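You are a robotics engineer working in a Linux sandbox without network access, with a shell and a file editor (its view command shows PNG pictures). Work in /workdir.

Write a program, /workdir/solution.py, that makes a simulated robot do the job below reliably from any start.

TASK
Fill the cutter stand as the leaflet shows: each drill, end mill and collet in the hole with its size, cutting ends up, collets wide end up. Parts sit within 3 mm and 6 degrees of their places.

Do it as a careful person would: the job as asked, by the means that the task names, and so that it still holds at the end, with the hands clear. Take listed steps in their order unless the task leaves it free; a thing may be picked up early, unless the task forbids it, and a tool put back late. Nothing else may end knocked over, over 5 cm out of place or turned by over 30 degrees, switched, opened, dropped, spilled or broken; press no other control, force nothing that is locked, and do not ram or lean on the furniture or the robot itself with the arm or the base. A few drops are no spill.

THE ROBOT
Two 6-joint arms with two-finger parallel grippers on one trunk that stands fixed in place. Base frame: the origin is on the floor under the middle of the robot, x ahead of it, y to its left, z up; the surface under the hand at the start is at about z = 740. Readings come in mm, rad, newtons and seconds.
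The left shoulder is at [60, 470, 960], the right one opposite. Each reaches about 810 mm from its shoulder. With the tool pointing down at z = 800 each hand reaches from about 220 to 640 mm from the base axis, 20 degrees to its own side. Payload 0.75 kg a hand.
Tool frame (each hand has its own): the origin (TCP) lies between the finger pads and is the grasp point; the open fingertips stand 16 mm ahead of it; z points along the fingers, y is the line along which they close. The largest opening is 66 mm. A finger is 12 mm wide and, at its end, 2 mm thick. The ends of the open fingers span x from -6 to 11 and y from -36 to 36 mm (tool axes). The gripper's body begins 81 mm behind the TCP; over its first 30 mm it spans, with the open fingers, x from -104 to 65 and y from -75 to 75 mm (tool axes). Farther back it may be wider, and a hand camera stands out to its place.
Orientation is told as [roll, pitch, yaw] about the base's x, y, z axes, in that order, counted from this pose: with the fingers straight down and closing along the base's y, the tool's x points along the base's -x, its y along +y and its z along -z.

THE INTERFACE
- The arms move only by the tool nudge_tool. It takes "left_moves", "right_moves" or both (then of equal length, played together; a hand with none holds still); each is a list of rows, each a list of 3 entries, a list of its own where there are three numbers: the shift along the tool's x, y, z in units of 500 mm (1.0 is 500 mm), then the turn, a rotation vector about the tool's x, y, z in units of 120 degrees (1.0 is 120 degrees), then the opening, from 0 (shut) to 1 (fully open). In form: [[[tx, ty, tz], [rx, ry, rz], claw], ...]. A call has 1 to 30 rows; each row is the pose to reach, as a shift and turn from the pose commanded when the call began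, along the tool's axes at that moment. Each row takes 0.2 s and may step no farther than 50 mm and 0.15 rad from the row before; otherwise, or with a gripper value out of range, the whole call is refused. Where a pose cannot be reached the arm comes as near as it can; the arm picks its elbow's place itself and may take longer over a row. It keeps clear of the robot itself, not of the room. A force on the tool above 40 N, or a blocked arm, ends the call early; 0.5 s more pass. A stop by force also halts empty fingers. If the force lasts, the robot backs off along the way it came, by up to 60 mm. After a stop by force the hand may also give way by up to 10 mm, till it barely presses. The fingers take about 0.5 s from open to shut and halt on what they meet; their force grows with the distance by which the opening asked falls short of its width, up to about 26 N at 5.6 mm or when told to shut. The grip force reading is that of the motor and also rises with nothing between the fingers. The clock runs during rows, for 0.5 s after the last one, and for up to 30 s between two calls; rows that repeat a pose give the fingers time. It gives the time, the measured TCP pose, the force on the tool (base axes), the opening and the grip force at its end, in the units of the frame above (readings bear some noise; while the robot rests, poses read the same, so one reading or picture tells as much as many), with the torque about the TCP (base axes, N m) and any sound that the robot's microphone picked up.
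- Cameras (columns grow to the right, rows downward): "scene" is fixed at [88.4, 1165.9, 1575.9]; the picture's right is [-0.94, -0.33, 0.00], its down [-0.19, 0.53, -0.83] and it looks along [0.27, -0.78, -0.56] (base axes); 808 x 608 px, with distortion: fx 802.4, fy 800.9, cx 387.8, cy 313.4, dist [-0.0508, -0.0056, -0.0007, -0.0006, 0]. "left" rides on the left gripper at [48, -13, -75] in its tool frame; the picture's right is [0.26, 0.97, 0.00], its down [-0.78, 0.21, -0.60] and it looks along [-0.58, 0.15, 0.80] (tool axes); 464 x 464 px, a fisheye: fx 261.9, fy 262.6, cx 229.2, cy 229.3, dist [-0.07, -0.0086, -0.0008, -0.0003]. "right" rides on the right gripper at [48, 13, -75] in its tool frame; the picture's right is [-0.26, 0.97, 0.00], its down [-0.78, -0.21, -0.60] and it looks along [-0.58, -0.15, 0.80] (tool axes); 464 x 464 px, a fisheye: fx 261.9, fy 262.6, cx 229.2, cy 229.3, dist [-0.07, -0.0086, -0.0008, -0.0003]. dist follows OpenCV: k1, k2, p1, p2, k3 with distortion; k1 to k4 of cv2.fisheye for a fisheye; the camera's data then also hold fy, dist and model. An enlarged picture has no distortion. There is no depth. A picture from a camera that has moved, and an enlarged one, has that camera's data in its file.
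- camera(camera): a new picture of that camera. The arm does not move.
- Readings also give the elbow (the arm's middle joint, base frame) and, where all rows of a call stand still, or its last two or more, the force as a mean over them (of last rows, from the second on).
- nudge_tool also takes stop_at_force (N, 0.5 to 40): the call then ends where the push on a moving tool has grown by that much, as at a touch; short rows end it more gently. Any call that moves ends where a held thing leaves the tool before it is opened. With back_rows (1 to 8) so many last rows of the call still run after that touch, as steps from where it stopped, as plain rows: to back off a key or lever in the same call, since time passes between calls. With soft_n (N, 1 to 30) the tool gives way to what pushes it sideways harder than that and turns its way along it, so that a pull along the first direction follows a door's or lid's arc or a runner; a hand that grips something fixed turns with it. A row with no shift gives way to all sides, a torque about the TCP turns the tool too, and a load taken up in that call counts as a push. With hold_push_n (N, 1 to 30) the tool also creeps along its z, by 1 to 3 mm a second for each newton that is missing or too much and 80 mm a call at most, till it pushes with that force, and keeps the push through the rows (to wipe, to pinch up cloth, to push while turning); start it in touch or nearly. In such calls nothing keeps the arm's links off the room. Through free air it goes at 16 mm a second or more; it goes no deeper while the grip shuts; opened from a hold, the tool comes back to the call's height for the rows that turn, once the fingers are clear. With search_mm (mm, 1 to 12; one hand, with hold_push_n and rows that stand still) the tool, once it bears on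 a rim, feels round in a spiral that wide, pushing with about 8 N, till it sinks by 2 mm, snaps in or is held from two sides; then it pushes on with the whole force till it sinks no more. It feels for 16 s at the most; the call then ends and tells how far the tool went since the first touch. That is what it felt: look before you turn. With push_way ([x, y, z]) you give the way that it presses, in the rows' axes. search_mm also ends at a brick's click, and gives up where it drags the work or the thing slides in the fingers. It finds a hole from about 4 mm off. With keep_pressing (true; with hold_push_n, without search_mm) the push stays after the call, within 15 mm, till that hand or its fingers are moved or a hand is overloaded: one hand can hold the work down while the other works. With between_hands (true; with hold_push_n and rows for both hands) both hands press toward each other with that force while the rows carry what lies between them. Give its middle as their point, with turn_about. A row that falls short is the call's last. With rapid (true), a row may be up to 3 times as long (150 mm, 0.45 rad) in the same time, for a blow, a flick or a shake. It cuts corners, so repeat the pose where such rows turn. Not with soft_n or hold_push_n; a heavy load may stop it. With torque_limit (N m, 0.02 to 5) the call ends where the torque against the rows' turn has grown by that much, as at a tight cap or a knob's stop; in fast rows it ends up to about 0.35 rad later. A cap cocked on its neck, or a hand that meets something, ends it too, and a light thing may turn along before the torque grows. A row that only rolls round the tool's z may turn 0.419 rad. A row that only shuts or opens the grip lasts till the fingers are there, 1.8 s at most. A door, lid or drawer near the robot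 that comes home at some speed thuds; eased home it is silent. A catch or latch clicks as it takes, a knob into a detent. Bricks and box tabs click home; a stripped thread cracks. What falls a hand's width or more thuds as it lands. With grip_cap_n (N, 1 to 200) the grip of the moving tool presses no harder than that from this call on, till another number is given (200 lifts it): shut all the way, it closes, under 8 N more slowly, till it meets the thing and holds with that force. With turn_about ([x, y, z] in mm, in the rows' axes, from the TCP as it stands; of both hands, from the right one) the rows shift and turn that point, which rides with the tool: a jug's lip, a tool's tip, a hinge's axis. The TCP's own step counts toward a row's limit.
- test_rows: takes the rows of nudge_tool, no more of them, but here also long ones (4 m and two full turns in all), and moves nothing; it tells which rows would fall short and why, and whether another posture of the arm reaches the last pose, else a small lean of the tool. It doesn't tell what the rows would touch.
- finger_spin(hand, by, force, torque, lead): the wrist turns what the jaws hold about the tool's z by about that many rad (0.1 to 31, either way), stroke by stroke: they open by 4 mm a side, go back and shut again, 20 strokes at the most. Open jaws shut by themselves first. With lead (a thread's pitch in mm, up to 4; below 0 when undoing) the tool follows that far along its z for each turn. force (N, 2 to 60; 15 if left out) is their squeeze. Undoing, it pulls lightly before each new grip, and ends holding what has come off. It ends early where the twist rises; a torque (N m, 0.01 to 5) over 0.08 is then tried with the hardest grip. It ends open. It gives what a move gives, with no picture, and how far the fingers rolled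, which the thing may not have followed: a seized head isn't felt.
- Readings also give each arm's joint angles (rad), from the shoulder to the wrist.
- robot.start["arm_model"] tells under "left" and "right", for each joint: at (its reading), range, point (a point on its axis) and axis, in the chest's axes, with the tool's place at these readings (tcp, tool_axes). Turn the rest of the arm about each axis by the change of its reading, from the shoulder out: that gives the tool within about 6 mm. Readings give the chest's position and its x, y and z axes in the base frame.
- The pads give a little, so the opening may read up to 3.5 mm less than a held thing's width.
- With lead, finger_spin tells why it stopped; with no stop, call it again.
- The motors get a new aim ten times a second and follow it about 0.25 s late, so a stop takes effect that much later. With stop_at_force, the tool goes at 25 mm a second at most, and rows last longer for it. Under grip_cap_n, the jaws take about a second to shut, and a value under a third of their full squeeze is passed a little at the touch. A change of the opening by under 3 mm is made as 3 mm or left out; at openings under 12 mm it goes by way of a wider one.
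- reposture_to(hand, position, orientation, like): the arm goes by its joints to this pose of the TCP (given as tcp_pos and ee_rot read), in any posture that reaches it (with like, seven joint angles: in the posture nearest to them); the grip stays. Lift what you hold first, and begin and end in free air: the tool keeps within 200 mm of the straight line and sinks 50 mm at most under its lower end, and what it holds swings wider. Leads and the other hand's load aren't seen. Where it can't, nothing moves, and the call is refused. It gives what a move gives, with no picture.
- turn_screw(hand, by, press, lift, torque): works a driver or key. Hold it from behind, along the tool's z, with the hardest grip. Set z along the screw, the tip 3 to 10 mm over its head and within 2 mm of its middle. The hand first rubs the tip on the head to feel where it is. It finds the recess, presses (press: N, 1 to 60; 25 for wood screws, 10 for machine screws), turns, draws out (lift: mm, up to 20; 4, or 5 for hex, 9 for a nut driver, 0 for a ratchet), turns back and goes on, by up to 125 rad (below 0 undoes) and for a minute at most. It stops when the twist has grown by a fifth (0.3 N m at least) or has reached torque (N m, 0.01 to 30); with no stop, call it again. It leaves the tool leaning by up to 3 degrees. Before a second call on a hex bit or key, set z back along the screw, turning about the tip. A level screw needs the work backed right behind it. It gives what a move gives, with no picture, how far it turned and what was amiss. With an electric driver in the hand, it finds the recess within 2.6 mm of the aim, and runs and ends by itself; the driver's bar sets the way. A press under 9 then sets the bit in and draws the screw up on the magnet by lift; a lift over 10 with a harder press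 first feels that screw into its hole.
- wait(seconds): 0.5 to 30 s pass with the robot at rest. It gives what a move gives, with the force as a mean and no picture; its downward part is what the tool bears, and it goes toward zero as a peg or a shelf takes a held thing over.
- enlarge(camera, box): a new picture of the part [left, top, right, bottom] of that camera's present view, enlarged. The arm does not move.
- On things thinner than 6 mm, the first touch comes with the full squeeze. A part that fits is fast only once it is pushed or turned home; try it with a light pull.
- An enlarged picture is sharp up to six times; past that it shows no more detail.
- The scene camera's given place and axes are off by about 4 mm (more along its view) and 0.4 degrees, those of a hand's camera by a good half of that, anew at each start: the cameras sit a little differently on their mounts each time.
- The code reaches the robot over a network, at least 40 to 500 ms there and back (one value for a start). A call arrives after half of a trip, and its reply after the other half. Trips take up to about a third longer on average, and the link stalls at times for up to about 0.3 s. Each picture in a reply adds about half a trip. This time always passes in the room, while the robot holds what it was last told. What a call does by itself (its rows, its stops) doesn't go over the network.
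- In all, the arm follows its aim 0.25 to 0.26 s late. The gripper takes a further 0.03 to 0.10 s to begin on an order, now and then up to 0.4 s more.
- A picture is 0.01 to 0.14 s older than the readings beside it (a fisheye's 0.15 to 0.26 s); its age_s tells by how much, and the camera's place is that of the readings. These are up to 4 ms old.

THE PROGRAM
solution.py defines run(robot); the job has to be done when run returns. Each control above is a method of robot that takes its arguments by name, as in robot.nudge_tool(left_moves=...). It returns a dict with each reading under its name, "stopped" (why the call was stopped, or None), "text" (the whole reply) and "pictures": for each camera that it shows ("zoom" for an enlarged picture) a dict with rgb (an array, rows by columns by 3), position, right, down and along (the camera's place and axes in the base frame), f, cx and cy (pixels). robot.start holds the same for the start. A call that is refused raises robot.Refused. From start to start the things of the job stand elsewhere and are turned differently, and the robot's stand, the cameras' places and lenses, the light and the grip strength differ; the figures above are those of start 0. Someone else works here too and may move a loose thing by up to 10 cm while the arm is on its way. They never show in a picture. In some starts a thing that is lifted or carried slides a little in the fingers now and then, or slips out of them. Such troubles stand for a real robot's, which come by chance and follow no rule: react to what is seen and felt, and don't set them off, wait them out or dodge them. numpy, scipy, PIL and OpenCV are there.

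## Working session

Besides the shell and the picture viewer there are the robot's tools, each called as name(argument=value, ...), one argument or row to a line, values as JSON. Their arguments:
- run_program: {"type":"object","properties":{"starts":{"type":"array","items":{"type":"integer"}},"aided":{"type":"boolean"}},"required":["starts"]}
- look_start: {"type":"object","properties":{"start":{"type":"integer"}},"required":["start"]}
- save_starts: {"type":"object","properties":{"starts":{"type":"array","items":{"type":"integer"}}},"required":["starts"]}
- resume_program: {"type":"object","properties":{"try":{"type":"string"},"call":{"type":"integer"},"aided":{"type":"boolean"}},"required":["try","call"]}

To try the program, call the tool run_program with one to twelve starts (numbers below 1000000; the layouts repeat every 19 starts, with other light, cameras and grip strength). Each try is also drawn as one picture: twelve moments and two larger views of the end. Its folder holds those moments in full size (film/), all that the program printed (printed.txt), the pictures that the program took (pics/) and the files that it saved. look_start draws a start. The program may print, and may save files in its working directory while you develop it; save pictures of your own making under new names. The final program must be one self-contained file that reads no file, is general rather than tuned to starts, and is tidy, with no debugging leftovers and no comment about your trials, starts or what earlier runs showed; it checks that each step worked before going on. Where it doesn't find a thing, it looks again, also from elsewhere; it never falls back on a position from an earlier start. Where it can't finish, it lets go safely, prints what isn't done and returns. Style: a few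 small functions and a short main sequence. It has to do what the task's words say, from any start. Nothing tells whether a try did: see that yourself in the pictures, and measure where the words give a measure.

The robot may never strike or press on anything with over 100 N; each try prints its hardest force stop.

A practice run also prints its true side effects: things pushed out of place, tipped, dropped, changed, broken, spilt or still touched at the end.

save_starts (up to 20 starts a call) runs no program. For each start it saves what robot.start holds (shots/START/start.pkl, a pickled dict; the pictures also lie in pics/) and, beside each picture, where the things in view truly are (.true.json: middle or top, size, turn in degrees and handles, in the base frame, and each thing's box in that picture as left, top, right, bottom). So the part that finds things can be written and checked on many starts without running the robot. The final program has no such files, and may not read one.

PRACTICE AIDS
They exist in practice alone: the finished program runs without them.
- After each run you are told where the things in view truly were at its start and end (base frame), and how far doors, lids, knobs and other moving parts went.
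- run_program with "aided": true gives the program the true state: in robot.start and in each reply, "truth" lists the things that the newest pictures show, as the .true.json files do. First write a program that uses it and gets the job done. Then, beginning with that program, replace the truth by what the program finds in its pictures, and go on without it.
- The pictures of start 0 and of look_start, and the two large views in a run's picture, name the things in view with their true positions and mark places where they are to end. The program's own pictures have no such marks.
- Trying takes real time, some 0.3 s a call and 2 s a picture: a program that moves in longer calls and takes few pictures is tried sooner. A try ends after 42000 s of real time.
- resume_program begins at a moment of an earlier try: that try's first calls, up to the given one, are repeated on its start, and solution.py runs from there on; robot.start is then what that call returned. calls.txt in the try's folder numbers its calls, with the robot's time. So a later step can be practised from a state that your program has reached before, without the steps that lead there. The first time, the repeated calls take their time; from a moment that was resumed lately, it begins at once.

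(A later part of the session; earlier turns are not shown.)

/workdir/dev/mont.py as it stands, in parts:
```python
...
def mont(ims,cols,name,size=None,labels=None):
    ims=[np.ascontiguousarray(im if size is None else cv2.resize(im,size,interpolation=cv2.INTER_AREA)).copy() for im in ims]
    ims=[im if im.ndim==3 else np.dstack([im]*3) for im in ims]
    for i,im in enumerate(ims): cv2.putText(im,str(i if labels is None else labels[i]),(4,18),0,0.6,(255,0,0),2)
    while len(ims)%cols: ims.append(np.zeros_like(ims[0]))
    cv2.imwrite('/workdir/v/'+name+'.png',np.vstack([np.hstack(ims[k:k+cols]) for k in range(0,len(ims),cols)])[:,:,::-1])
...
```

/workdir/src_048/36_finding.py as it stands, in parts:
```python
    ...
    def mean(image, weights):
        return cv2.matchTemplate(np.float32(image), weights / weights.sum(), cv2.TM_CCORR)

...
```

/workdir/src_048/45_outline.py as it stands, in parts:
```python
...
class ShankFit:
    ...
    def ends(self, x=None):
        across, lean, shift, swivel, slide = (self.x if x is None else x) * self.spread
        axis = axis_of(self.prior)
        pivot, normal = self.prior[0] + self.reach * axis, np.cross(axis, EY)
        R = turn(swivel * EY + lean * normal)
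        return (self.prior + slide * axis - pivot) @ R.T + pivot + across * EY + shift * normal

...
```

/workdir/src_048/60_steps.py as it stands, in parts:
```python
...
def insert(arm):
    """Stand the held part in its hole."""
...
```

run_program(
  starts=[164,165,166,167,168,169,170,171,172,173,174,175],
)

```text
start 164: the program ran to its end; ended at 1675 s after 727 calls; force stops 0; side effects: none; picture: runs/048_start164/film.png
truly, at the start (base frame, mm): six millimetre collet middle [303.0, -243.0, 771.0], turned -80.0 degrees; eight millimetre collet middle [395.0, -145.0, 771.0], turned -90.0 degrees; ten millimetre collet middle [575.0, -117.0, 771.0], turned -143.0 degrees; twelve millimetre collet middle [395.0, -210.0, 771.0], turned -90.0 degrees; fourteen millimetre collet middle [321.0, 96.0, 771.0], turned 148.0 degrees; sixteen millimetre collet middle [330.0, -145.0, 771.0], turned -90.0 degrees; six millimetre end mill middle [498.0, -93.0, 770.0], turned -90.0 degrees; eight millimetre end mill middle [498.0, -253.0, 772.0], turned -90.0 degrees; ten millimetre end mill middle [498.0, -173.0, 773.0], turned -90.0 degrees; twelve millimetre end mill middle [498.0, -53.0, 774.0], turned -90.0 degrees; fourteen millimetre end mill middle [498.0, -213.0, 776.0], turned -90.0 degrees; sixteen millimetre end mill middle [498.0, -133.0, 777.0], turned -90.0 degrees; six millimetre jobber drill middle [414.0, 483.0, 770.0], turned -90.0 degrees; seven millimetre jobber drill middle [419.0, 343.0, 771.0], turned -90.0 degrees; eight millimetre jobber drill middle [422.0, 413.0, 772.0], turned -90.0 degrees; nine millimetre jobber drill middle [424.0, 518.0, 772.0], turned -90.0 degrees
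truly, at the end (base frame, mm): six millimetre collet middle [417.0, 235.0, 779.0], turned -50.0 degrees; eight millimetre collet middle [417.0, 193.0, 779.0], turned -6.0 degrees; ten millimetre collet middle [417.0, 151.0, 779.0], turned -95.0 degrees; twelve millimetre collet middle [417.0, 109.0, 779.0], turned -60.0 degrees; fourteen millimetre collet middle [417.0, 67.0, 779.0], turned 168.0 degrees; sixteen millimetre collet middle [417.0, 25.0, 779.0], turned -35.0 degrees; six millimetre end mill middle [467.0, 235.0, 798.0], turned 176.0 degrees; eight millimetre end mill middle [467.0, 193.0, 801.0], turned -3.0 degrees; ten millimetre end mill middle [467.0, 151.0, 806.0], turned -7.0 degrees; twelve millimetre end mill middle [467.0, 109.0, 811.0], turned -41.0 degrees; fourteen millimetre end mill middle [467.0, 67.0, 813.0], turned -23.0 degrees; sixteen millimetre end mill middle [467.0, 25.0, 816.0], turned 92.0 degrees; seven millimetre jobber drill middle [517.0, 204.0, 828.0], turned -90.0 degrees; eight millimetre jobber drill middle [517.0, 167.0, 832.0], turned -101.0 degrees; nine millimetre jobber drill middle [517.0, 130.0, 836.0], turned -90.0 degrees; ten millimetre jobber drill middle [517.0, 93.0, 840.0], turned -91.0 degrees
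Trouble: the 10 mm end mill is not where it was
Trouble: there is no room to take the 6 mm end mill
All parts stand in their holes.

start 165: the program ran to its end; ended at 1676 s after 657 calls; force stops 0; side effects: none; picture: runs/048_start165/film.png
truly, at the start (base frame, mm): six millimetre collet middle [330.0, -210.0, 771.0], turned -90.0 degrees; eight millimetre collet middle [424.0, -158.0, 771.0], turned -90.0 degrees; ten millimetre collet middle [367.0, -138.0, 771.0], turned 48.0 degrees; twelve millimetre collet middle [427.0, -219.0, 771.0], turned -95.0 degrees; fourteen millimetre collet middle [426.0, -63.0, 771.0], turned 75.0 degrees; sixteen millimetre collet middle [326.0, -259.0, 771.0], turned -61.0 degrees; six millimetre end mill middle [498.0, -93.0, 770.0], turned -90.0 degrees; eight millimetre end mill middle [498.0, -253.0, 772.0], turned -90.0 degrees; ten millimetre end mill middle [498.0, -173.0, 773.0], turned -90.0 degrees; twelve millimetre end mill middle [498.0, -53.0, 774.0], turned -90.0 degrees; fourteen millimetre end mill middle [498.0, -213.0, 776.0], turned -90.0 degrees; sixteen millimetre end mill middle [498.0, -133.0, 777.0], turned -90.0 degrees; six millimetre jobber drill middle [414.0, 483.0, 770.0], turned -90.0 degrees; seven millimetre jobber drill middle [419.0, 343.0, 771.0], turned -90.0 degrees; eight millimetre jobber drill middle [422.0, 413.0, 772.0], turned -90.0 degrees; nine millimetre jobber drill middle [424.0, 518.0, 772.0], turned -90.0 degrees
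truly, at the end (base frame, mm): ten millimetre collet middle [417.0, 151.0, 779.0], turned 108.0 degrees; twelve millimetre collet middle [417.0, 109.0, 779.0], turned -80.0 degrees; fourteen millimetre collet middle [417.0, 67.0, 779.0], turned -147.0 degrees; sixteen millimetre collet middle [417.0, 25.0, 779.0], turned -41.0 degrees; ten millimetre end mill middle [467.0, 151.0, 806.0], turned -11.0 degrees; twelve millimetre end mill middle [467.0, 109.0, 811.0], turned 139.0 degrees; fourteen millimetre end mill middle [467.0, 67.0, 813.0], turned 0.0 degrees; sixteen millimetre end mill middle [467.0, 25.0, 816.0], turned 15.0 degrees; seven millimetre jobber drill middle [517.0, 204.0, 828.0], turned -96.0 degrees; eight millimetre jobber drill middle [517.0, 167.0, 832.0], turned -100.0 degrees; nine millimetre jobber drill middle [517.0, 130.0, 836.0], turned -90.0 degrees; ten millimetre jobber drill middle [517.0, 93.0, 840.0], turned -95.0 degrees; eleven millimetre jobber drill middle [517.0, 56.0, 845.0], turned -107.0 degrees; twelve millimetre jobber drill middle [517.0, 19.0, 849.0], turned -101.0 degrees
Trouble: the 14 mm collet is not where it was
All parts stand in their holes.

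start 166: the program ran to its end; ended at 1935 s after 696 calls; force stops 0; side effects: none; picture: runs/048_start166/film.png
truly, at the start (base frame, mm): six millimetre collet middle [430.0, -210.0, 771.0], turned -90.0 degrees; eight millimetre collet middle [495.0, -145.0, 771.0], turned -90.0 degrees; ten millimetre collet middle [437.0, 6.0, 771.0], turned -150.0 degrees; twelve millimetre collet middle [432.0, -258.0, 771.0], turned -54.0 degrees; fourteen millimetre collet middle [495.0, -80.0, 771.0], turned -90.0 degrees; sixteen millimetre collet middle [430.0, -145.0, 771.0], turned -90.0 degrees; six millimetre end mill middle [598.0, -93.0, 770.0], turned -90.0 degrees; eight millimetre end mill middle [598.0, -253.0, 772.0], turned -90.0 degrees; ten millimetre end mill middle [598.0, -173.0, 773.0], turned -90.0 degrees; twelve millimetre end mill middle [598.0, -53.0, 774.0], turned -90.0 degrees; fourteen millimetre end mill middle [598.0, -213.0, 776.0], turned -90.0 degrees; sixteen millimetre end mill middle [598.0, -133.0, 777.0], turned -90.0 degrees; six millimetre jobber drill middle [514.0, 483.0, 770.0], turned -90.0 degrees; seven millimetre jobber drill middle [519.0, 343.0, 771.0], turned -90.0 degrees; eight millimetre jobber drill middle [522.0, 413.0, 772.0], turned -90.0 degrees; nine millimetre jobber drill middle [524.0, 518.0, 772.0], turned -90.0 degrees
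truly, at the end (base frame, mm): six millimetre collet middle [517.0, 235.0, 779.0], turned -30.0 degrees; eight millimetre collet middle [517.0, 193.0, 779.0], turned -75.0 degrees; ten millimetre collet middle [517.0, 151.0, 779.0], turned -135.0 degrees; twelve millimetre collet middle [517.0, 110.0, 779.0], turned -25.0 degrees; fourteen millimetre collet middle [517.0, 67.0, 779.0], turned -25.0 degrees; sixteen millimetre collet middle [517.0, 25.0, 779.0], turned -80.0 degrees; six millimetre end mill middle [567.0, 235.0, 798.0], turned -2.0 degrees; eight millimetre end mill middle [567.0, 193.0, 801.0], turned 7.0 degrees; ten millimetre end mill middle [567.0, 151.0, 806.0], turned -16.0 degrees; twelve millimetre end mill middle [567.0, 109.0, 811.0], turned -19.0 degrees; fourteen millimetre end mill middle [567.0, 67.0, 813.0], turned -23.0 degrees; sixteen millimetre end mill middle [567.0, 25.0, 816.0], turned 3.0 degrees; six millimetre jobber drill middle [617.0, 241.0, 820.0], turned -87.0 degrees; seven millimetre jobber drill middle [617.0, 204.0, 828.0], turned -90.0 degrees; eight millimetre jobber drill middle [617.0, 167.0, 832.0], turned -90.0 degrees; nine millimetre jobber drill middle [617.0, 130.0, 836.0], turned -90.0 degrees
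Trouble: there is no room to take the 6 mm end mill
All parts stand in their holes.

start 167: the program ran to its end; ended at 1652 s after 663 calls; force stops 0; side effects: none; picture: runs/048_start167/film.png
truly, at the start (base frame, mm): six millimetre collet middle [300.0, -251.0, 771.0], turned 35.0 degrees; eight millimetre collet middle [362.0, -261.0, 771.0], turned 17.0 degrees; ten millimetre collet middle [432.0, -144.0, 771.0], turned -44.0 degrees; twelve millimetre collet middle [403.0, -311.0, 771.0], turned -173.0 degrees; fourteen millimetre collet middle [356.0, -4.0, 771.0], turned -17.0 degrees; sixteen millimetre collet middle [302.0, -189.0, 771.0], turned -23.0 degrees; six millimetre end mill middle [498.0, -143.0, 770.0], turned -90.0 degrees; eight millimetre end mill middle [498.0, -303.0, 772.0], turned -90.0 degrees; ten millimetre end mill middle [498.0, -223.0, 773.0], turned -90.0 degrees; twelve millimetre end mill middle [498.0, -103.0, 774.0], turned -90.0 degrees; fourteen millimetre end mill middle [498.0, -263.0, 776.0], turned -90.0 degrees; sixteen millimetre end mill middle [498.0, -183.0, 777.0], turned -90.0 degrees; six millimetre jobber drill middle [414.0, 433.0, 770.0], turned -90.0 degrees; seven millimetre jobber drill middle [419.0, 293.0, 771.0], turned -90.0 degrees; eight millimetre jobber drill middle [422.0, 363.0, 772.0], turned -90.0 degrees; nine millimetre jobber drill middle [424.0, 468.0, 772.0], turned -90.0 degrees
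truly, at the end (base frame, mm): six millimetre collet middle [417.0, 185.0, 779.0], turned 96.0 degrees; eight millimetre collet middle [417.0, 143.0, 779.0], turned 81.0 degrees; ten millimetre collet middle [417.0, 101.0, 779.0], turned -29.0 degrees; twelve millimetre collet middle [417.0, 59.0, 779.0], turned -133.0 degrees; fourteen millimetre collet middle [417.0, 17.0, 779.0], turned 13.0 degrees; sixteen millimetre collet middle [417.0, -25.0, 779.0], turned -13.0 degrees; six millimetre end mill middle [467.0, 185.0, 798.0], turned 177.0 degrees; eight millimetre end mill middle [467.0, 143.0, 801.0], turned -7.0 degrees; ten millimetre end mill middle [467.0, 101.0, 806.0], turned 151.0 degrees; twelve millimetre end mill middle [467.0, 59.0, 811.0], turned 80.0 degrees; fourteen millimetre end mill middle [467.0, 17.0, 813.0], turned -114.0 degrees; sixteen millimetre end mill middle [467.0, -25.0, 816.0], turned -29.0 degrees; six millimetre jobber drill middle [517.0, 191.0, 820.0], turned -91.0 degrees; seven millimetre jobber drill middle [517.0, 154.0, 828.0], turned -96.0 degrees; eight millimetre jobber drill middle [517.0, 117.0, 832.0], turned -103.0 degrees; nine millimetre jobber drill middle [517.0, 80.0, 836.0], turned -90.0 degrees
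All parts stand in their holes.

start 168: the program ran to its end; ended at 1820 s after 735 calls; force stops 0; side effects: none; picture: runs/048_start168/film.png
truly, at the start (base frame, mm): six millimetre collet middle [417.0, -273.0, 771.0], turned 106.0 degrees; eight millimetre collet middle [459.0, -360.0, 771.0], turned -69.0 degrees; ten millimetre collet middle [380.0, -180.0, 771.0], turned -90.0 degrees; twelve millimetre collet middle [361.0, -136.0, 771.0], turned -76.0 degrees; fourteen millimetre collet middle [385.0, -42.0, 771.0], turned -133.0 degrees; sixteen millimetre collet middle [473.0, -281.0, 771.0], turned -176.0 degrees; six millimetre end mill middle [548.0, -193.0, 770.0], turned -90.0 degrees; eight millimetre end mill middle [548.0, -353.0, 772.0], turned -90.0 degrees; ten millimetre end mill middle [548.0, -273.0, 773.0], turned -90.0 degrees; twelve millimetre end mill middle [548.0, -153.0, 774.0], turned -90.0 degrees; fourteen millimetre end mill middle [548.0, -313.0, 776.0], turned -90.0 degrees; sixteen millimetre end mill middle [548.0, -233.0, 777.0], turned -90.0 degrees; six millimetre jobber drill middle [464.0, 383.0, 770.0], turned -90.0 degrees; seven millimetre jobber drill middle [469.0, 243.0, 771.0], turned -90.0 degrees; eight millimetre jobber drill middle [472.0, 313.0, 772.0], turned -90.0 degrees; nine millimetre jobber drill middle [474.0, 418.0, 772.0], turned -90.0 degrees
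truly, at the end (base frame, mm): six millimetre collet middle [467.0, 135.0, 779.0], turned 157.0 degrees; eight millimetre collet middle [467.0, 94.0, 779.0], turned 32.0 degrees; ten millimetre collet middle [467.0, 51.0, 779.0], turned -154.0 degrees; twelve millimetre collet middle [467.0, 9.0, 779.0], turned -25.0 degrees; fourteen millimetre collet middle [468.0, -33.0, 779.0], turned -123.0 degrees; sixteen millimetre collet middle [467.0, -75.0, 779.0], turned -137.0 degrees; six millimetre end mill middle [517.0, 135.0, 798.0], turned -9.0 degrees; eight millimetre end mill middle [517.0, 93.0, 801.0], turned -14.0 degrees; ten millimetre end mill middle [517.0, 51.0, 806.0], turned 136.0 degrees; twelve millimetre end mill middle [517.0, 9.0, 811.0], turned 80.0 degrees; fourteen millimetre end mill middle [517.0, -33.0, 813.0], turned 91.0 degrees; sixteen millimetre end mill middle [517.0, -75.0, 816.0], turned -11.0 degrees; six millimetre jobber drill middle [567.0, 141.0, 820.0], turned -91.0 degrees; seven millimetre jobber drill middle [567.0, 104.0, 828.0], turned -95.0 degrees; eight millimetre jobber drill middle [567.0, 67.0, 832.0], turned -100.0 degrees; nine millimetre jobber drill middle [567.0, 30.0, 836.0], turned -100.0 degrees
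Trouble: the 6 mm collet is not where it was
Trouble: the right arm stopped: stopped in row 7 (right hand): the held thing left the tool; the commanded pose is now the measured one
All parts stand in their holes.

start 169: the program ran to its end; ended at 1388 s after 634 calls; force stops 0; side effects: none; picture: runs/048_start169/film.png
truly, at the start (base frame, mm): six millimetre collet middle [330.0, -360.0, 771.0], turned -90.0 degrees; eight millimetre collet middle [377.0, -404.0, 771.0], turned -103.0 degrees; ten millimetre collet middle [348.0, -159.0, 771.0], turned 85.0 degrees; twelve millimetre collet middle [300.0, -300.0, 771.0], turned 136.0 degrees; fourteen millimetre collet middle [585.0, -262.0, 771.0], turned 45.0 degrees; sixteen millimetre collet middle [302.0, -221.0, 771.0], turned -108.0 degrees; six millimetre end mill middle [498.0, -243.0, 770.0], turned -90.0 degrees; eight millimetre end mill middle [498.0, -403.0, 772.0], turned -90.0 degrees; ten millimetre end mill middle [498.0, -323.0, 773.0], turned -90.0 degrees; twelve millimetre end mill middle [498.0, -203.0, 774.0], turned -90.0 degrees; fourteen millimetre end mill middle [498.0, -363.0, 776.0], turned -90.0 degrees; sixteen millimetre end mill middle [498.0, -283.0, 777.0], turned -90.0 degrees; six millimetre jobber drill middle [414.0, 333.0, 770.0], turned -90.0 degrees; seven millimetre jobber drill middle [419.0, 193.0, 771.0], turned -90.0 degrees; eight millimetre jobber drill middle [422.0, 263.0, 772.0], turned -90.0 degrees; nine millimetre jobber drill middle [424.0, 368.0, 772.0], turned -90.0 degrees
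truly, at the end (base frame, mm): six millimetre collet middle [417.0, 85.0, 779.0], turned -21.0 degrees; eight millimetre collet middle [417.0, 43.0, 779.0], turned -53.0 degrees; ten millimetre collet middle [417.0, 1.0, 779.0], turned 95.0 degrees; twelve millimetre collet middle [417.0, -41.0, 779.0], turned 176.0 degrees; fourteen millimetre collet middle [417.0, -83.0, 779.0], turned 70.0 degrees; sixteen millimetre collet middle [417.0, -125.0, 779.0], turned -93.0 degrees; six millimetre end mill middle [467.0, 85.0, 798.0], turned 161.0 degrees; eight millimetre end mill middle [467.0, 43.0, 801.0], turned -10.0 degrees; ten millimetre end mill middle [467.0, 1.0, 806.0], turned -16.0 degrees; twelve millimetre end mill middle [467.0, -41.0, 811.0], turned -44.0 degrees; fourteen millimetre end mill middle [467.0, -83.0, 813.0], turned -111.0 degrees; sixteen millimetre end mill middle [467.0, -125.0, 816.0], turned -113.0 degrees; six millimetre jobber drill middle [517.0, 91.0, 820.0], turned -93.0 degrees; seven millimetre jobber drill middle [517.0, 54.0, 828.0], turned -100.0 degrees; eight millimetre jobber drill middle [517.0, 17.0, 832.0], turned -108.0 degrees; nine millimetre jobber drill middle [517.0, -20.0, 836.0], turned -108.0 degrees
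All parts stand in their holes.

start 170: the program ran to its end; ended at 1579 s after 706 calls; force stops 0; side effects: none; picture: runs/048_start170/film.png
truly, at the start (base frame, mm): six millimetre collet middle [380.0, -260.0, 771.0], turned -90.0 degrees; eight millimetre collet middle [637.0, -228.0, 771.0], turned 142.0 degrees; ten millimetre collet middle [390.0, 10.0, 771.0], turned -165.0 degrees; twelve millimetre collet middle [473.0, -257.0, 771.0], turned -176.0 degrees; fourteen millimetre collet middle [472.0, -129.0, 771.0], turned -80.0 degrees; sixteen millimetre collet middle [380.0, -195.0, 771.0], turned -90.0 degrees; six millimetre end mill middle [548.0, -143.0, 770.0], turned -90.0 degrees; eight millimetre end mill middle [548.0, -303.0, 772.0], turned -90.0 degrees; ten millimetre end mill middle [548.0, -223.0, 773.0], turned -90.0 degrees; twelve millimetre end mill middle [548.0, -103.0, 774.0], turned -90.0 degrees; fourteen millimetre end mill middle [548.0, -263.0, 776.0], turned -90.0 degrees; sixteen millimetre end mill middle [548.0, -183.0, 777.0], turned -90.0 degrees; six millimetre jobber drill middle [465.0, 433.0, 770.0], turned -90.0 degrees; seven millimetre jobber drill middle [469.0, 293.0, 771.0], turned -90.0 degrees; eight millimetre jobber drill middle [472.0, 363.0, 772.0], turned -90.0 degrees; nine millimetre jobber drill middle [474.0, 468.0, 772.0], turned -90.0 degrees
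truly, at the end (base frame, mm): six millimetre collet middle [468.0, 185.0, 779.0], turned -59.0 degrees; eight millimetre collet middle [467.0, 143.0, 779.0], turned 172.0 degrees; ten millimetre collet middle [467.0, 101.0, 779.0], turned -155.0 degrees; twelve millimetre collet middle [467.0, 59.0, 779.0], turned -166.0 degrees; fourteen millimetre collet middle [467.0, 17.0, 779.0], turned -60.0 degrees; sixteen millimetre collet middle [467.0, -25.0, 779.0], turned -70.0 degrees; six millimetre end mill middle [517.0, 185.0, 798.0], turned 169.0 degrees; eight millimetre end mill middle [517.0, 143.0, 801.0], turned 17.0 degrees; ten millimetre end mill middle [517.0, 101.0, 806.0], turned -10.0 degrees; twelve millimetre end mill middle [517.0, 59.0, 811.0], turned -39.0 degrees; fourteen millimetre end mill middle [517.0, 17.0, 813.0], turned 91.0 degrees; sixteen millimetre end mill middle [517.0, -25.0, 816.0], turned 85.0 degrees; six millimetre jobber drill middle [567.0, 191.0, 820.0], turned -90.0 degrees; seven millimetre jobber drill middle [567.0, 154.0, 828.0], turned -97.0 degrees; eight millimetre jobber drill middle [567.0, 117.0, 832.0], turned -95.0 degrees; nine millimetre jobber drill middle [567.0, 80.0, 836.0], turned -97.0 degrees
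Trouble: the 8 mm drill is not where it was
All parts stand in their holes.

start 171: the program ran to its end; ended at 1726 s after 690 calls; force stops 0; side effects: none; picture: runs/048_start171/film.png
truly, at the start (base frame, mm): six millimetre collet middle [366.0, -21.0, 771.0], turned -143.0 degrees; eight millimetre collet middle [634.0, -175.0, 771.0], turned -105.0 degrees; ten millimetre collet middle [380.0, -80.0, 771.0], turned -90.0 degrees; twelve millimetre collet middle [388.0, -257.0, 771.0], turned -177.0 degrees; fourteen millimetre collet middle [487.0, -93.0, 771.0], turned 131.0 degrees; sixteen millimetre collet middle [380.0, -145.0, 771.0], turned -90.0 degrees; six millimetre end mill middle [548.0, -93.0, 770.0], turned -90.0 degrees; eight millimetre end mill middle [548.0, -253.0, 772.0], turned -90.0 degrees; ten millimetre end mill middle [548.0, -173.0, 773.0], turned -90.0 degrees; twelve millimetre end mill middle [548.0, -53.0, 774.0], turned -90.0 degrees; fourteen millimetre end mill middle [548.0, -213.0, 776.0], turned -90.0 degrees; sixteen millimetre end mill middle [548.0, -133.0, 777.0], turned -90.0 degrees; six millimetre jobber drill middle [464.0, 483.0, 770.0], turned -90.0 degrees; seven millimetre jobber drill middle [469.0, 343.0, 771.0], turned -90.0 degrees; eight millimetre jobber drill middle [472.0, 413.0, 772.0], turned -90.0 degrees; nine millimetre jobber drill middle [474.0, 518.0, 772.0], turned -90.0 degrees
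truly, at the end (base frame, mm): six millimetre collet middle [467.0, 235.0, 779.0], turned -123.0 degrees; eight millimetre collet middle [467.0, 193.0, 779.0], turned -89.0 degrees; ten millimetre collet middle [467.0, 151.0, 779.0], turned -50.0 degrees; twelve millimetre collet middle [467.0, 109.0, 779.0], turned -137.0 degrees; fourteen millimetre collet middle [467.0, 67.0, 779.0], turned 141.0 degrees; sixteen millimetre collet middle [467.0, 25.0, 779.0], turned -70.0 degrees; ten millimetre end mill middle [517.0, 151.0, 806.0], turned -18.0 degrees; twelve millimetre end mill middle [517.0, 109.0, 811.0], turned -42.0 degrees; fourteen millimetre end mill middle [517.0, 67.0, 813.0], turned -7.0 degrees; sixteen millimetre end mill middle [517.0, 25.0, 816.0], turned 10.0 degrees; seven millimetre jobber drill middle [567.0, 204.0, 828.0], turned -90.0 degrees; eight millimetre jobber drill middle [567.0, 167.0, 832.0], turned -95.0 degrees; nine millimetre jobber drill middle [567.0, 130.0, 836.0], turned -90.0 degrees; ten millimetre jobber drill middle [567.0, 93.0, 840.0], turned -90.0 degrees; eleven millimetre jobber drill middle [567.0, 56.0, 845.0], turned -102.0 degrees; twelve millimetre jobber drill middle [567.0, 19.0, 849.0], turned -102.0 degrees
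Trouble: the fingers shut to 3.1 mm on the 6 mm end mill
All parts stand in their holes.

start 172: the program ran to its end; ended at 1674 s after 752 calls; force stops 0; side effects: none; picture: runs/048_start172/film.png
truly, at the start (base frame, mm): six millimetre collet middle [301.0, -327.0, 771.0], turned 175.0 degrees; eight millimetre collet middle [395.0, -245.0, 771.0], turned -90.0 degrees; ten millimetre collet middle [577.0, -218.0, 771.0], turned -22.0 degrees; twelve millimetre collet middle [576.0, -279.0, 771.0], turned -174.0 degrees; fourteen millimetre collet middle [349.0, -23.0, 771.0], turned 0.0 degrees; sixteen millimetre collet middle [330.0, -245.0, 771.0], turned -90.0 degrees; six millimetre end mill middle [498.0, -193.0, 770.0], turned -90.0 degrees; eight millimetre end mill middle [498.0, -353.0, 772.0], turned -90.0 degrees; ten millimetre end mill middle [498.0, -273.0, 773.0], turned -90.0 degrees; twelve millimetre end mill middle [498.0, -153.0, 774.0], turned -90.0 degrees; fourteen millimetre end mill middle [498.0, -313.0, 776.0], turned -90.0 degrees; sixteen millimetre end mill middle [498.0, -233.0, 777.0], turned -90.0 degrees; six millimetre jobber drill middle [414.0, 383.0, 770.0], turned -90.0 degrees; seven millimetre jobber drill middle [419.0, 243.0, 771.0], turned -90.0 degrees; eight millimetre jobber drill middle [422.0, 313.0, 772.0], turned -90.0 degrees; nine millimetre jobber drill middle [424.0, 418.0, 772.0], turned -90.0 degrees
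truly, at the end (base frame, mm): six millimetre collet middle [418.0, 134.0, 779.0], turned -105.0 degrees; eight millimetre collet middle [418.0, 92.0, 779.0], turned -55.0 degrees; ten millimetre collet middle [418.0, 50.0, 779.0], turned 8.0 degrees; twelve millimetre collet middle [418.0, 7.0, 779.0], turned -144.0 degrees; fourteen millimetre collet middle [418.0, -34.0, 779.0], turned -1.0 degrees; sixteen millimetre collet middle [418.0, -76.0, 779.0], turned -70.0 degrees; six millimetre end mill middle [468.0, 134.0, 798.0], turned -7.0 degrees; eight millimetre end mill middle [468.0, 92.0, 801.0], turned -5.0 degrees; ten millimetre end mill middle [468.0, 50.0, 806.0], turned 136.0 degrees; twelve millimetre end mill middle [468.0, 8.0, 811.0], turned 128.0 degrees; fourteen millimetre end mill middle [468.0, -34.0, 813.0], turned -100.0 degrees; sixteen millimetre end mill middle [468.0, -76.0, 816.0], turned 69.0 degrees; six millimetre jobber drill middle [518.0, 140.0, 820.0], turned -91.0 degrees; seven millimetre jobber drill middle [518.0, 103.0, 828.0], turned -97.0 degrees; eight millimetre jobber drill middle [518.0, 66.0, 832.0], turned -128.0 degrees; nine millimetre jobber drill middle [518.0, 29.0, 836.0], turned -96.0 degrees
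All parts stand in their holes.

start 173: the program ran to its end; ended at 1590 s after 671 calls; force stops 0; side effects: none; picture: runs/048_start173/film.png
truly, at the start (base frame, mm): six millimetre collet middle [313.0, -195.0, 771.0], turned 144.0 degrees; eight millimetre collet middle [345.0, -95.0, 771.0], turned -90.0 degrees; ten millimetre collet middle [287.0, 138.0, 771.0], turned -128.0 degrees; twelve millimetre collet middle [542.0, -202.0, 771.0], turned 84.0 degrees; fourteen millimetre collet middle [345.0, -30.0, 771.0], turned -90.0 degrees; sixteen millimetre collet middle [280.0, -95.0, 771.0], turned -90.0 degrees; six millimetre end mill middle [448.0, -43.0, 770.0], turned -90.0 degrees; eight millimetre end mill middle [448.0, -203.0, 772.0], turned -90.0 degrees; ten millimetre end mill middle [448.0, -123.0, 773.0], turned -90.0 degrees; twelve millimetre end mill middle [448.0, -3.0, 774.0], turned -90.0 degrees; fourteen millimetre end mill middle [448.0, -163.0, 776.0], turned -90.0 degrees; sixteen millimetre end mill middle [448.0, -83.0, 777.0], turned -90.0 degrees; six millimetre jobber drill middle [364.0, 533.0, 770.0], turned -90.0 degrees; seven millimetre jobber drill middle [369.0, 393.0, 771.0], turned -90.0 degrees; eight millimetre jobber drill middle [372.0, 463.0, 772.0], turned -90.0 degrees; nine millimetre jobber drill middle [374.0, 568.0, 772.0], turned -90.0 degrees
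truly, at the end (base frame, mm): six millimetre collet middle [366.0, 285.0, 779.0], turned -161.0 degrees; eight millimetre collet middle [367.0, 243.0, 779.0], turned -50.0 degrees; ten millimetre collet middle [366.0, 201.0, 779.0], turned 172.0 degrees; twelve millimetre collet middle [367.0, 159.0, 779.0], turned -156.0 degrees; fourteen millimetre collet middle [367.0, 117.0, 779.0], turned -55.0 degrees; sixteen millimetre collet middle [367.0, 76.0, 779.0], turned 30.0 degrees; six millimetre end mill middle [417.0, 285.0, 798.0], turned -14.0 degrees; eight millimetre end mill middle [417.0, 243.0, 801.0], turned 175.0 degrees; ten millimetre end mill middle [417.0, 201.0, 806.0], turned 162.0 degrees; twelve millimetre end mill middle [417.0, 159.0, 811.0], turned 171.0 degrees; fourteen millimetre end mill middle [417.0, 117.0, 813.0], turned -84.0 degrees; sixteen millimetre end mill middle [417.0, 75.0, 816.0], turned 167.0 degrees; six millimetre jobber drill middle [467.0, 291.0, 820.0], turned -91.0 degrees; seven millimetre jobber drill middle [467.0, 254.0, 828.0], turned -98.0 degrees; eight millimetre jobber drill middle [467.0, 217.0, 832.0], turned -90.0 degrees; nine millimetre jobber drill middle [467.0, 180.0, 836.0], turned -86.0 degrees
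All parts stand in their holes.

start 174: the program ran to its end; ended at 1638 s after 658 calls; force stops 0; side effects: none; picture: runs/048_start174/film.png
truly, at the start (base frame, mm): six millimetre collet middle [330.0, -310.0, 771.0], turned -90.0 degrees; eight millimetre collet middle [568.0, -355.0, 771.0], turned -28.0 degrees; ten millimetre collet middle [346.0, -42.0, 771.0], turned 65.0 degrees; twelve millimetre collet middle [594.0, -276.0, 771.0], turned 62.0 degrees; fourteen millimetre collet middle [359.0, -205.0, 771.0], turned 134.0 degrees; sixteen millimetre collet middle [399.0, -352.0, 771.0], turned -59.0 degrees; six millimetre end mill middle [498.0, -193.0, 770.0], turned -90.0 degrees; eight millimetre end mill middle [498.0, -353.0, 772.0], turned -90.0 degrees; ten millimetre end mill middle [498.0, -273.0, 773.0], turned -90.0 degrees; twelve millimetre end mill middle [498.0, -153.0, 774.0], turned -90.0 degrees; fourteen millimetre end mill middle [498.0, -313.0, 776.0], turned -90.0 degrees; sixteen millimetre end mill middle [498.0, -233.0, 777.0], turned -90.0 degrees; six millimetre jobber drill middle [414.0, 383.0, 770.0], turned -90.0 degrees; seven millimetre jobber drill middle [419.0, 243.0, 771.0], turned -90.0 degrees; eight millimetre jobber drill middle [422.0, 313.0, 772.0], turned -90.0 degrees; nine millimetre jobber drill middle [424.0, 418.0, 772.0], turned -90.0 degrees
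truly, at the end (base frame, mm): six millimetre collet middle [418.0, 135.0, 779.0], turned -10.0 degrees; eight millimetre collet middle [418.0, 93.0, 779.0], turned 27.0 degrees; ten millimetre collet middle [418.0, 51.0, 779.0], turned 95.0 degrees; twelve millimetre collet middle [417.0, 9.0, 779.0], turned 97.0 degrees; fourteen millimetre collet middle [417.0, -33.0, 779.0], turned 154.0 degrees; sixteen millimetre collet middle [417.0, -75.0, 779.0], turned -19.0 degrees; six millimetre end mill middle [468.0, 135.0, 798.0], turned 161.0 degrees; eight millimetre end mill middle [468.0, 93.0, 801.0], turned 161.0 degrees; ten millimetre end mill middle [468.0, 51.0, 806.0], turned 135.0 degrees; twelve millimetre end mill middle [467.0, 9.0, 811.0], turned 126.0 degrees; fourteen millimetre end mill middle [467.0, -33.0, 813.0], turned -95.0 degrees; sixteen millimetre end mill middle [467.0, -75.0, 816.0], turned -25.0 degrees; six millimetre jobber drill middle [518.0, 141.0, 820.0], turned -92.0 degrees; seven millimetre jobber drill middle [518.0, 104.0, 828.0], turned -98.0 degrees; eight millimetre jobber drill middle [518.0, 67.0, 832.0], turned -102.0 degrees; nine millimetre jobber drill middle [517.0, 30.0, 836.0], turned -98.0 degrees
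All parts stand in their holes.

start 175: the program ran to its end; ended at 1727 s after 712 calls; force stops 0; side effects: none; picture: runs/048_start175/film.png
truly, at the start (base frame, mm): six millimetre collet middle [316.0, -305.0, 771.0], turned 84.0 degrees; eight millimetre collet middle [269.0, -305.0, 771.0], turned -154.0 degrees; ten millimetre collet middle [516.0, 1.0, 771.0], turned -129.0 degrees; twelve millimetre collet middle [373.0, -290.0, 771.0], turned 144.0 degrees; fourteen millimetre collet middle [277.0, -56.0, 771.0], turned 151.0 degrees; sixteen millimetre collet middle [280.0, -195.0, 771.0], turned -90.0 degrees; six millimetre end mill middle [448.0, -143.0, 770.0], turned -90.0 degrees; eight millimetre end mill middle [448.0, -303.0, 772.0], turned -90.0 degrees; ten millimetre end mill middle [448.0, -223.0, 773.0], turned -90.0 degrees; twelve millimetre end mill middle [448.0, -103.0, 774.0], turned -90.0 degrees; fourteen millimetre end mill middle [448.0, -263.0, 776.0], turned -90.0 degrees; sixteen millimetre end mill middle [448.0, -183.0, 777.0], turned -90.0 degrees; six millimetre jobber drill middle [364.0, 433.0, 770.0], turned -90.0 degrees; seven millimetre jobber drill middle [369.0, 293.0, 771.0], turned -90.0 degrees; eight millimetre jobber drill middle [372.0, 363.0, 772.0], turned -90.0 degrees; nine millimetre jobber drill middle [374.0, 468.0, 772.0], turned -90.0 degrees
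truly, at the end (base frame, mm): six millimetre collet middle [367.0, 185.0, 779.0], turned 115.0 degrees; eight millimetre collet middle [367.0, 143.0, 779.0], turned -84.0 degrees; ten millimetre collet middle [367.0, 101.0, 779.0], turned 88.0 degrees; twelve millimetre collet middle [367.0, 59.0, 779.0], turned 174.0 degrees; fourteen millimetre collet middle [367.0, 17.0, 779.0], turned -89.0 degrees; sixteen millimetre collet middle [367.0, -25.0, 779.0], turned -15.0 degrees; six millimetre end mill middle [417.0, 185.0, 798.0], turned -27.0 degrees; eight millimetre end mill middle [417.0, 143.0, 801.0], turned 173.0 degrees; ten millimetre end mill middle [417.0, 101.0, 806.0], turned 165.0 degrees; twelve millimetre end mill middle [417.0, 59.0, 811.0], turned 101.0 degrees; fourteen millimetre end mill middle [417.0, 17.0, 813.0], turned -90.0 degrees; sixteen millimetre end mill middle [417.0, -25.0, 816.0], turned -88.0 degrees; six millimetre jobber drill middle [467.0, 191.0, 820.0], turned -90.0 degrees; seven millimetre jobber drill middle [467.0, 154.0, 828.0], turned -95.0 degrees; eight millimetre jobber drill middle [467.0, 117.0, 832.0], turned -101.0 degrees; nine millimetre jobber drill middle [467.0, 80.0, 836.0], turned -90.0 degrees
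Trouble: the 10 mm collet is not where it was
Trouble: the right arm cannot take that way
All parts stand in their holes.
```

```bash
cd /workdir && md5sum solution.py dev/core.py runs/048_start164/solution.py && ls runs/048_start164/film && python3 -c "
import cv2,glob
for f in sorted(glob.glob('runs/048_start164/film/*.png'))[-3:]: print(f,cv2.imread(f).shape)"; ls runs/048_start164/pics | tail -8; cat dev/mont.py
```

```text
3458493fb85d704fbd076aaf916bb5d9  solution.py
3458493fb85d704fbd076aaf916bb5d9  dev/core.py
3458493fb85d704fbd076aaf916bb5d9  runs/048_start164/solution.py
00_0s.png
01_48s.png
02_90s.png
03_156s.png
04_255s.png
05_398s.png
06_560s.png
07_775s.png
08_959s.png
09_1189s.png
10_1391s.png
11_1675s.png
runs/048_start164/film/09_1189s.png (400, 640, 3)
runs/048_start164/film/10_1391s.png (400, 640, 3)
runs/048_start164/film/11_1675s.png (400, 640, 3)
773_zoom.json
773_zoom.png
780_left.json
780_left.png
787_left.json
787_left.png
788_zoom.json
788_zoom.png
import cv2, numpy as np
def mont(ims,cols,name,size=None,labels=None):
    ims=[np.ascontiguousarray(im if size is None else cv2.resize(im,size,interpolation=cv2.INTER_AREA)).copy() for im in ims]
    ims=[im if im.ndim==3 else np.dstack([im]*3) for im in ims]
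    for i,im in enumerate(ims): cv2.putText(im,str(i if labels is None else labels[i]),(4,18),0,0.6,(255,0,0),2)
    while len(ims)%cols: ims.append(np.zeros_like(ims[0]))
    cv2.imwrite('/workdir/v/'+name+'.png',np.vstack([np.hstack(ims[k:k+cols]) for k in range(0,len(ims),cols)])[:,:,::-1])
def ortho(view,x0,x1,y0,y1,z,step=0.5,grid=20):
    from core import patch
    g=patch([(x0+x1)/2,(y0+y1)/2,z],int((x1-x0)/step),int((y1-y0)/step),step)
    im=(view.sample(g)*view.shows(g)[...,None]).astype(np.uint8).copy()
    if grid:
        ov=im.copy()
        for x in np.arange(np.ceil(x0/grid)*grid,x1,grid):
            r=int(round((x1-x)/step-.5)); cv2.line(ov,(0,r),(im.shape[1],r),(255,0,255),1); cv2.putText(im,'%d'%x,(0,r-2),0,.4,(255,255,0)); cv2.putText(ov,'%d'%x,(0,r-2),0,.4,(255,255,0))
        for y in np.arange(np.ceil(y0/grid)*grid,y1,grid):
            c=int(round((y1-y)/step-.5)); cv2.line(ov,(c,0),(c,im.shape[0]),(255,0,255),1); cv2.putText(im,'%d'%y,(c+1,im.shape[0]-4),0,.35,(255,255,0)); cv2.putText(ov,'%d'%y,(c+1,im.shape[0]-4),0,.35,(255,255,0))
        im=cv2.addWeighted(im,.7,ov,.3,0)
    return im
COL=[(220,0,0),(0,150,0),(0,0,230),(200,140,0),(160,0,200),(0,170,170)]
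def plot(series,w=300,h=380):
    im=np.full((h,w,3),255,np.uint8); X=np.concatenate([s[0] for s in series]); Y=np.concatenate([s[1] for s in series])
    fx=lambda x:(30+(x-X.min())/max(np.ptp(X),1e-9)*(w-40)); fy=lambda y:(h-20-(y-Y.min())/max(np.ptp(Y),1e-9)*(h-40))
    def ticks(A):
        st=10**np.floor(np.log10(max(np.ptp(A),1e-9)/2)); st*=5 if np.ptp(A)/st>12 else 1; return np.arange(np.ceil(A.min()/st)*st,A.max(),st)
    for t in ticks(X): cv2.line(im,(int(fx(t)),0),(int(fx(t)),h),(225,)*3); cv2.putText(im,'%g'%t,(int(fx(t))-8,h-5),0,.35,(0,0,0))
    for t in ticks(Y): cv2.line(im,(0,int(fy(t))),(w,int(fy(t))),(225,)*3); cv2.putText(im,'%g'%t,(0,int(fy(t))),0,.35,(0,0,0))
    for i,(x,y) in enumerate(series):
        P=np.c_[fx(np.asarray(x)),fy(np.asarray(y))].astype(np.int32); cv2.polylines(im,[P],False,COL[i%6],1,cv2.LINE_AA)
        for p in P: cv2.circle(im,tuple(int(v) for v in p),1,COL[i%6],-1)
    return im
```

```bash
cd /workdir && cat > dev/ends.py <<'E'
"""usage: ends.py batch - the stand in the last film frame of each try, and in the last hand picture"""
import sys,glob,cv2,os,numpy as np; sys.path.insert(0,'/workdir/dev')
from mont import mont
runs=sorted(glob.glob(f'/workdir/runs/{sys.argv[1]}_start*')); A=[];B=[]
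for r in runs:
    im=cv2.imread(sorted(glob.glob(r+'/film/*.png'))[-1])[:,:,::-1]; f=im.astype(float)
    g=((f[...,1]-f[...,0])/(f[...,1]+f[...,0]+12)>0.06)&(f[...,1]>f[...,2])&(f[...,1]>70); g=cv2.morphologyEx(np.uint8(g),cv2.MORPH_OPEN,np.ones((3,3)))
    ys,xs=np.nonzero(g); cx,cy=int(np.mean(np.percentile(xs,[2,98]))),int(np.mean(np.percentile(ys,[2,98])))-10
    p=cv2.copyMakeBorder(im,200,200,200,200,0); A.append(cv2.resize(p[cy+200-75:cy+200+75,cx+200-90:cx+200+90],(600,500),interpolation=cv2.INTER_CUBIC))
    fs=[f for f in sorted(glob.glob(r+'/pics/*.png'),key=lambda f:int(os.path.basename(f).split('_')[0])) if 'zoom' not in f]
    B.append(cv2.imread(fs[-1])[:,:,::-1])
L=[r[-3:] for r in runs]; mont(A,3,'a',None,L); mont(B,4,'b',None,L)
E
python3 dev/ends.py 048
```

```text
(no output)
```

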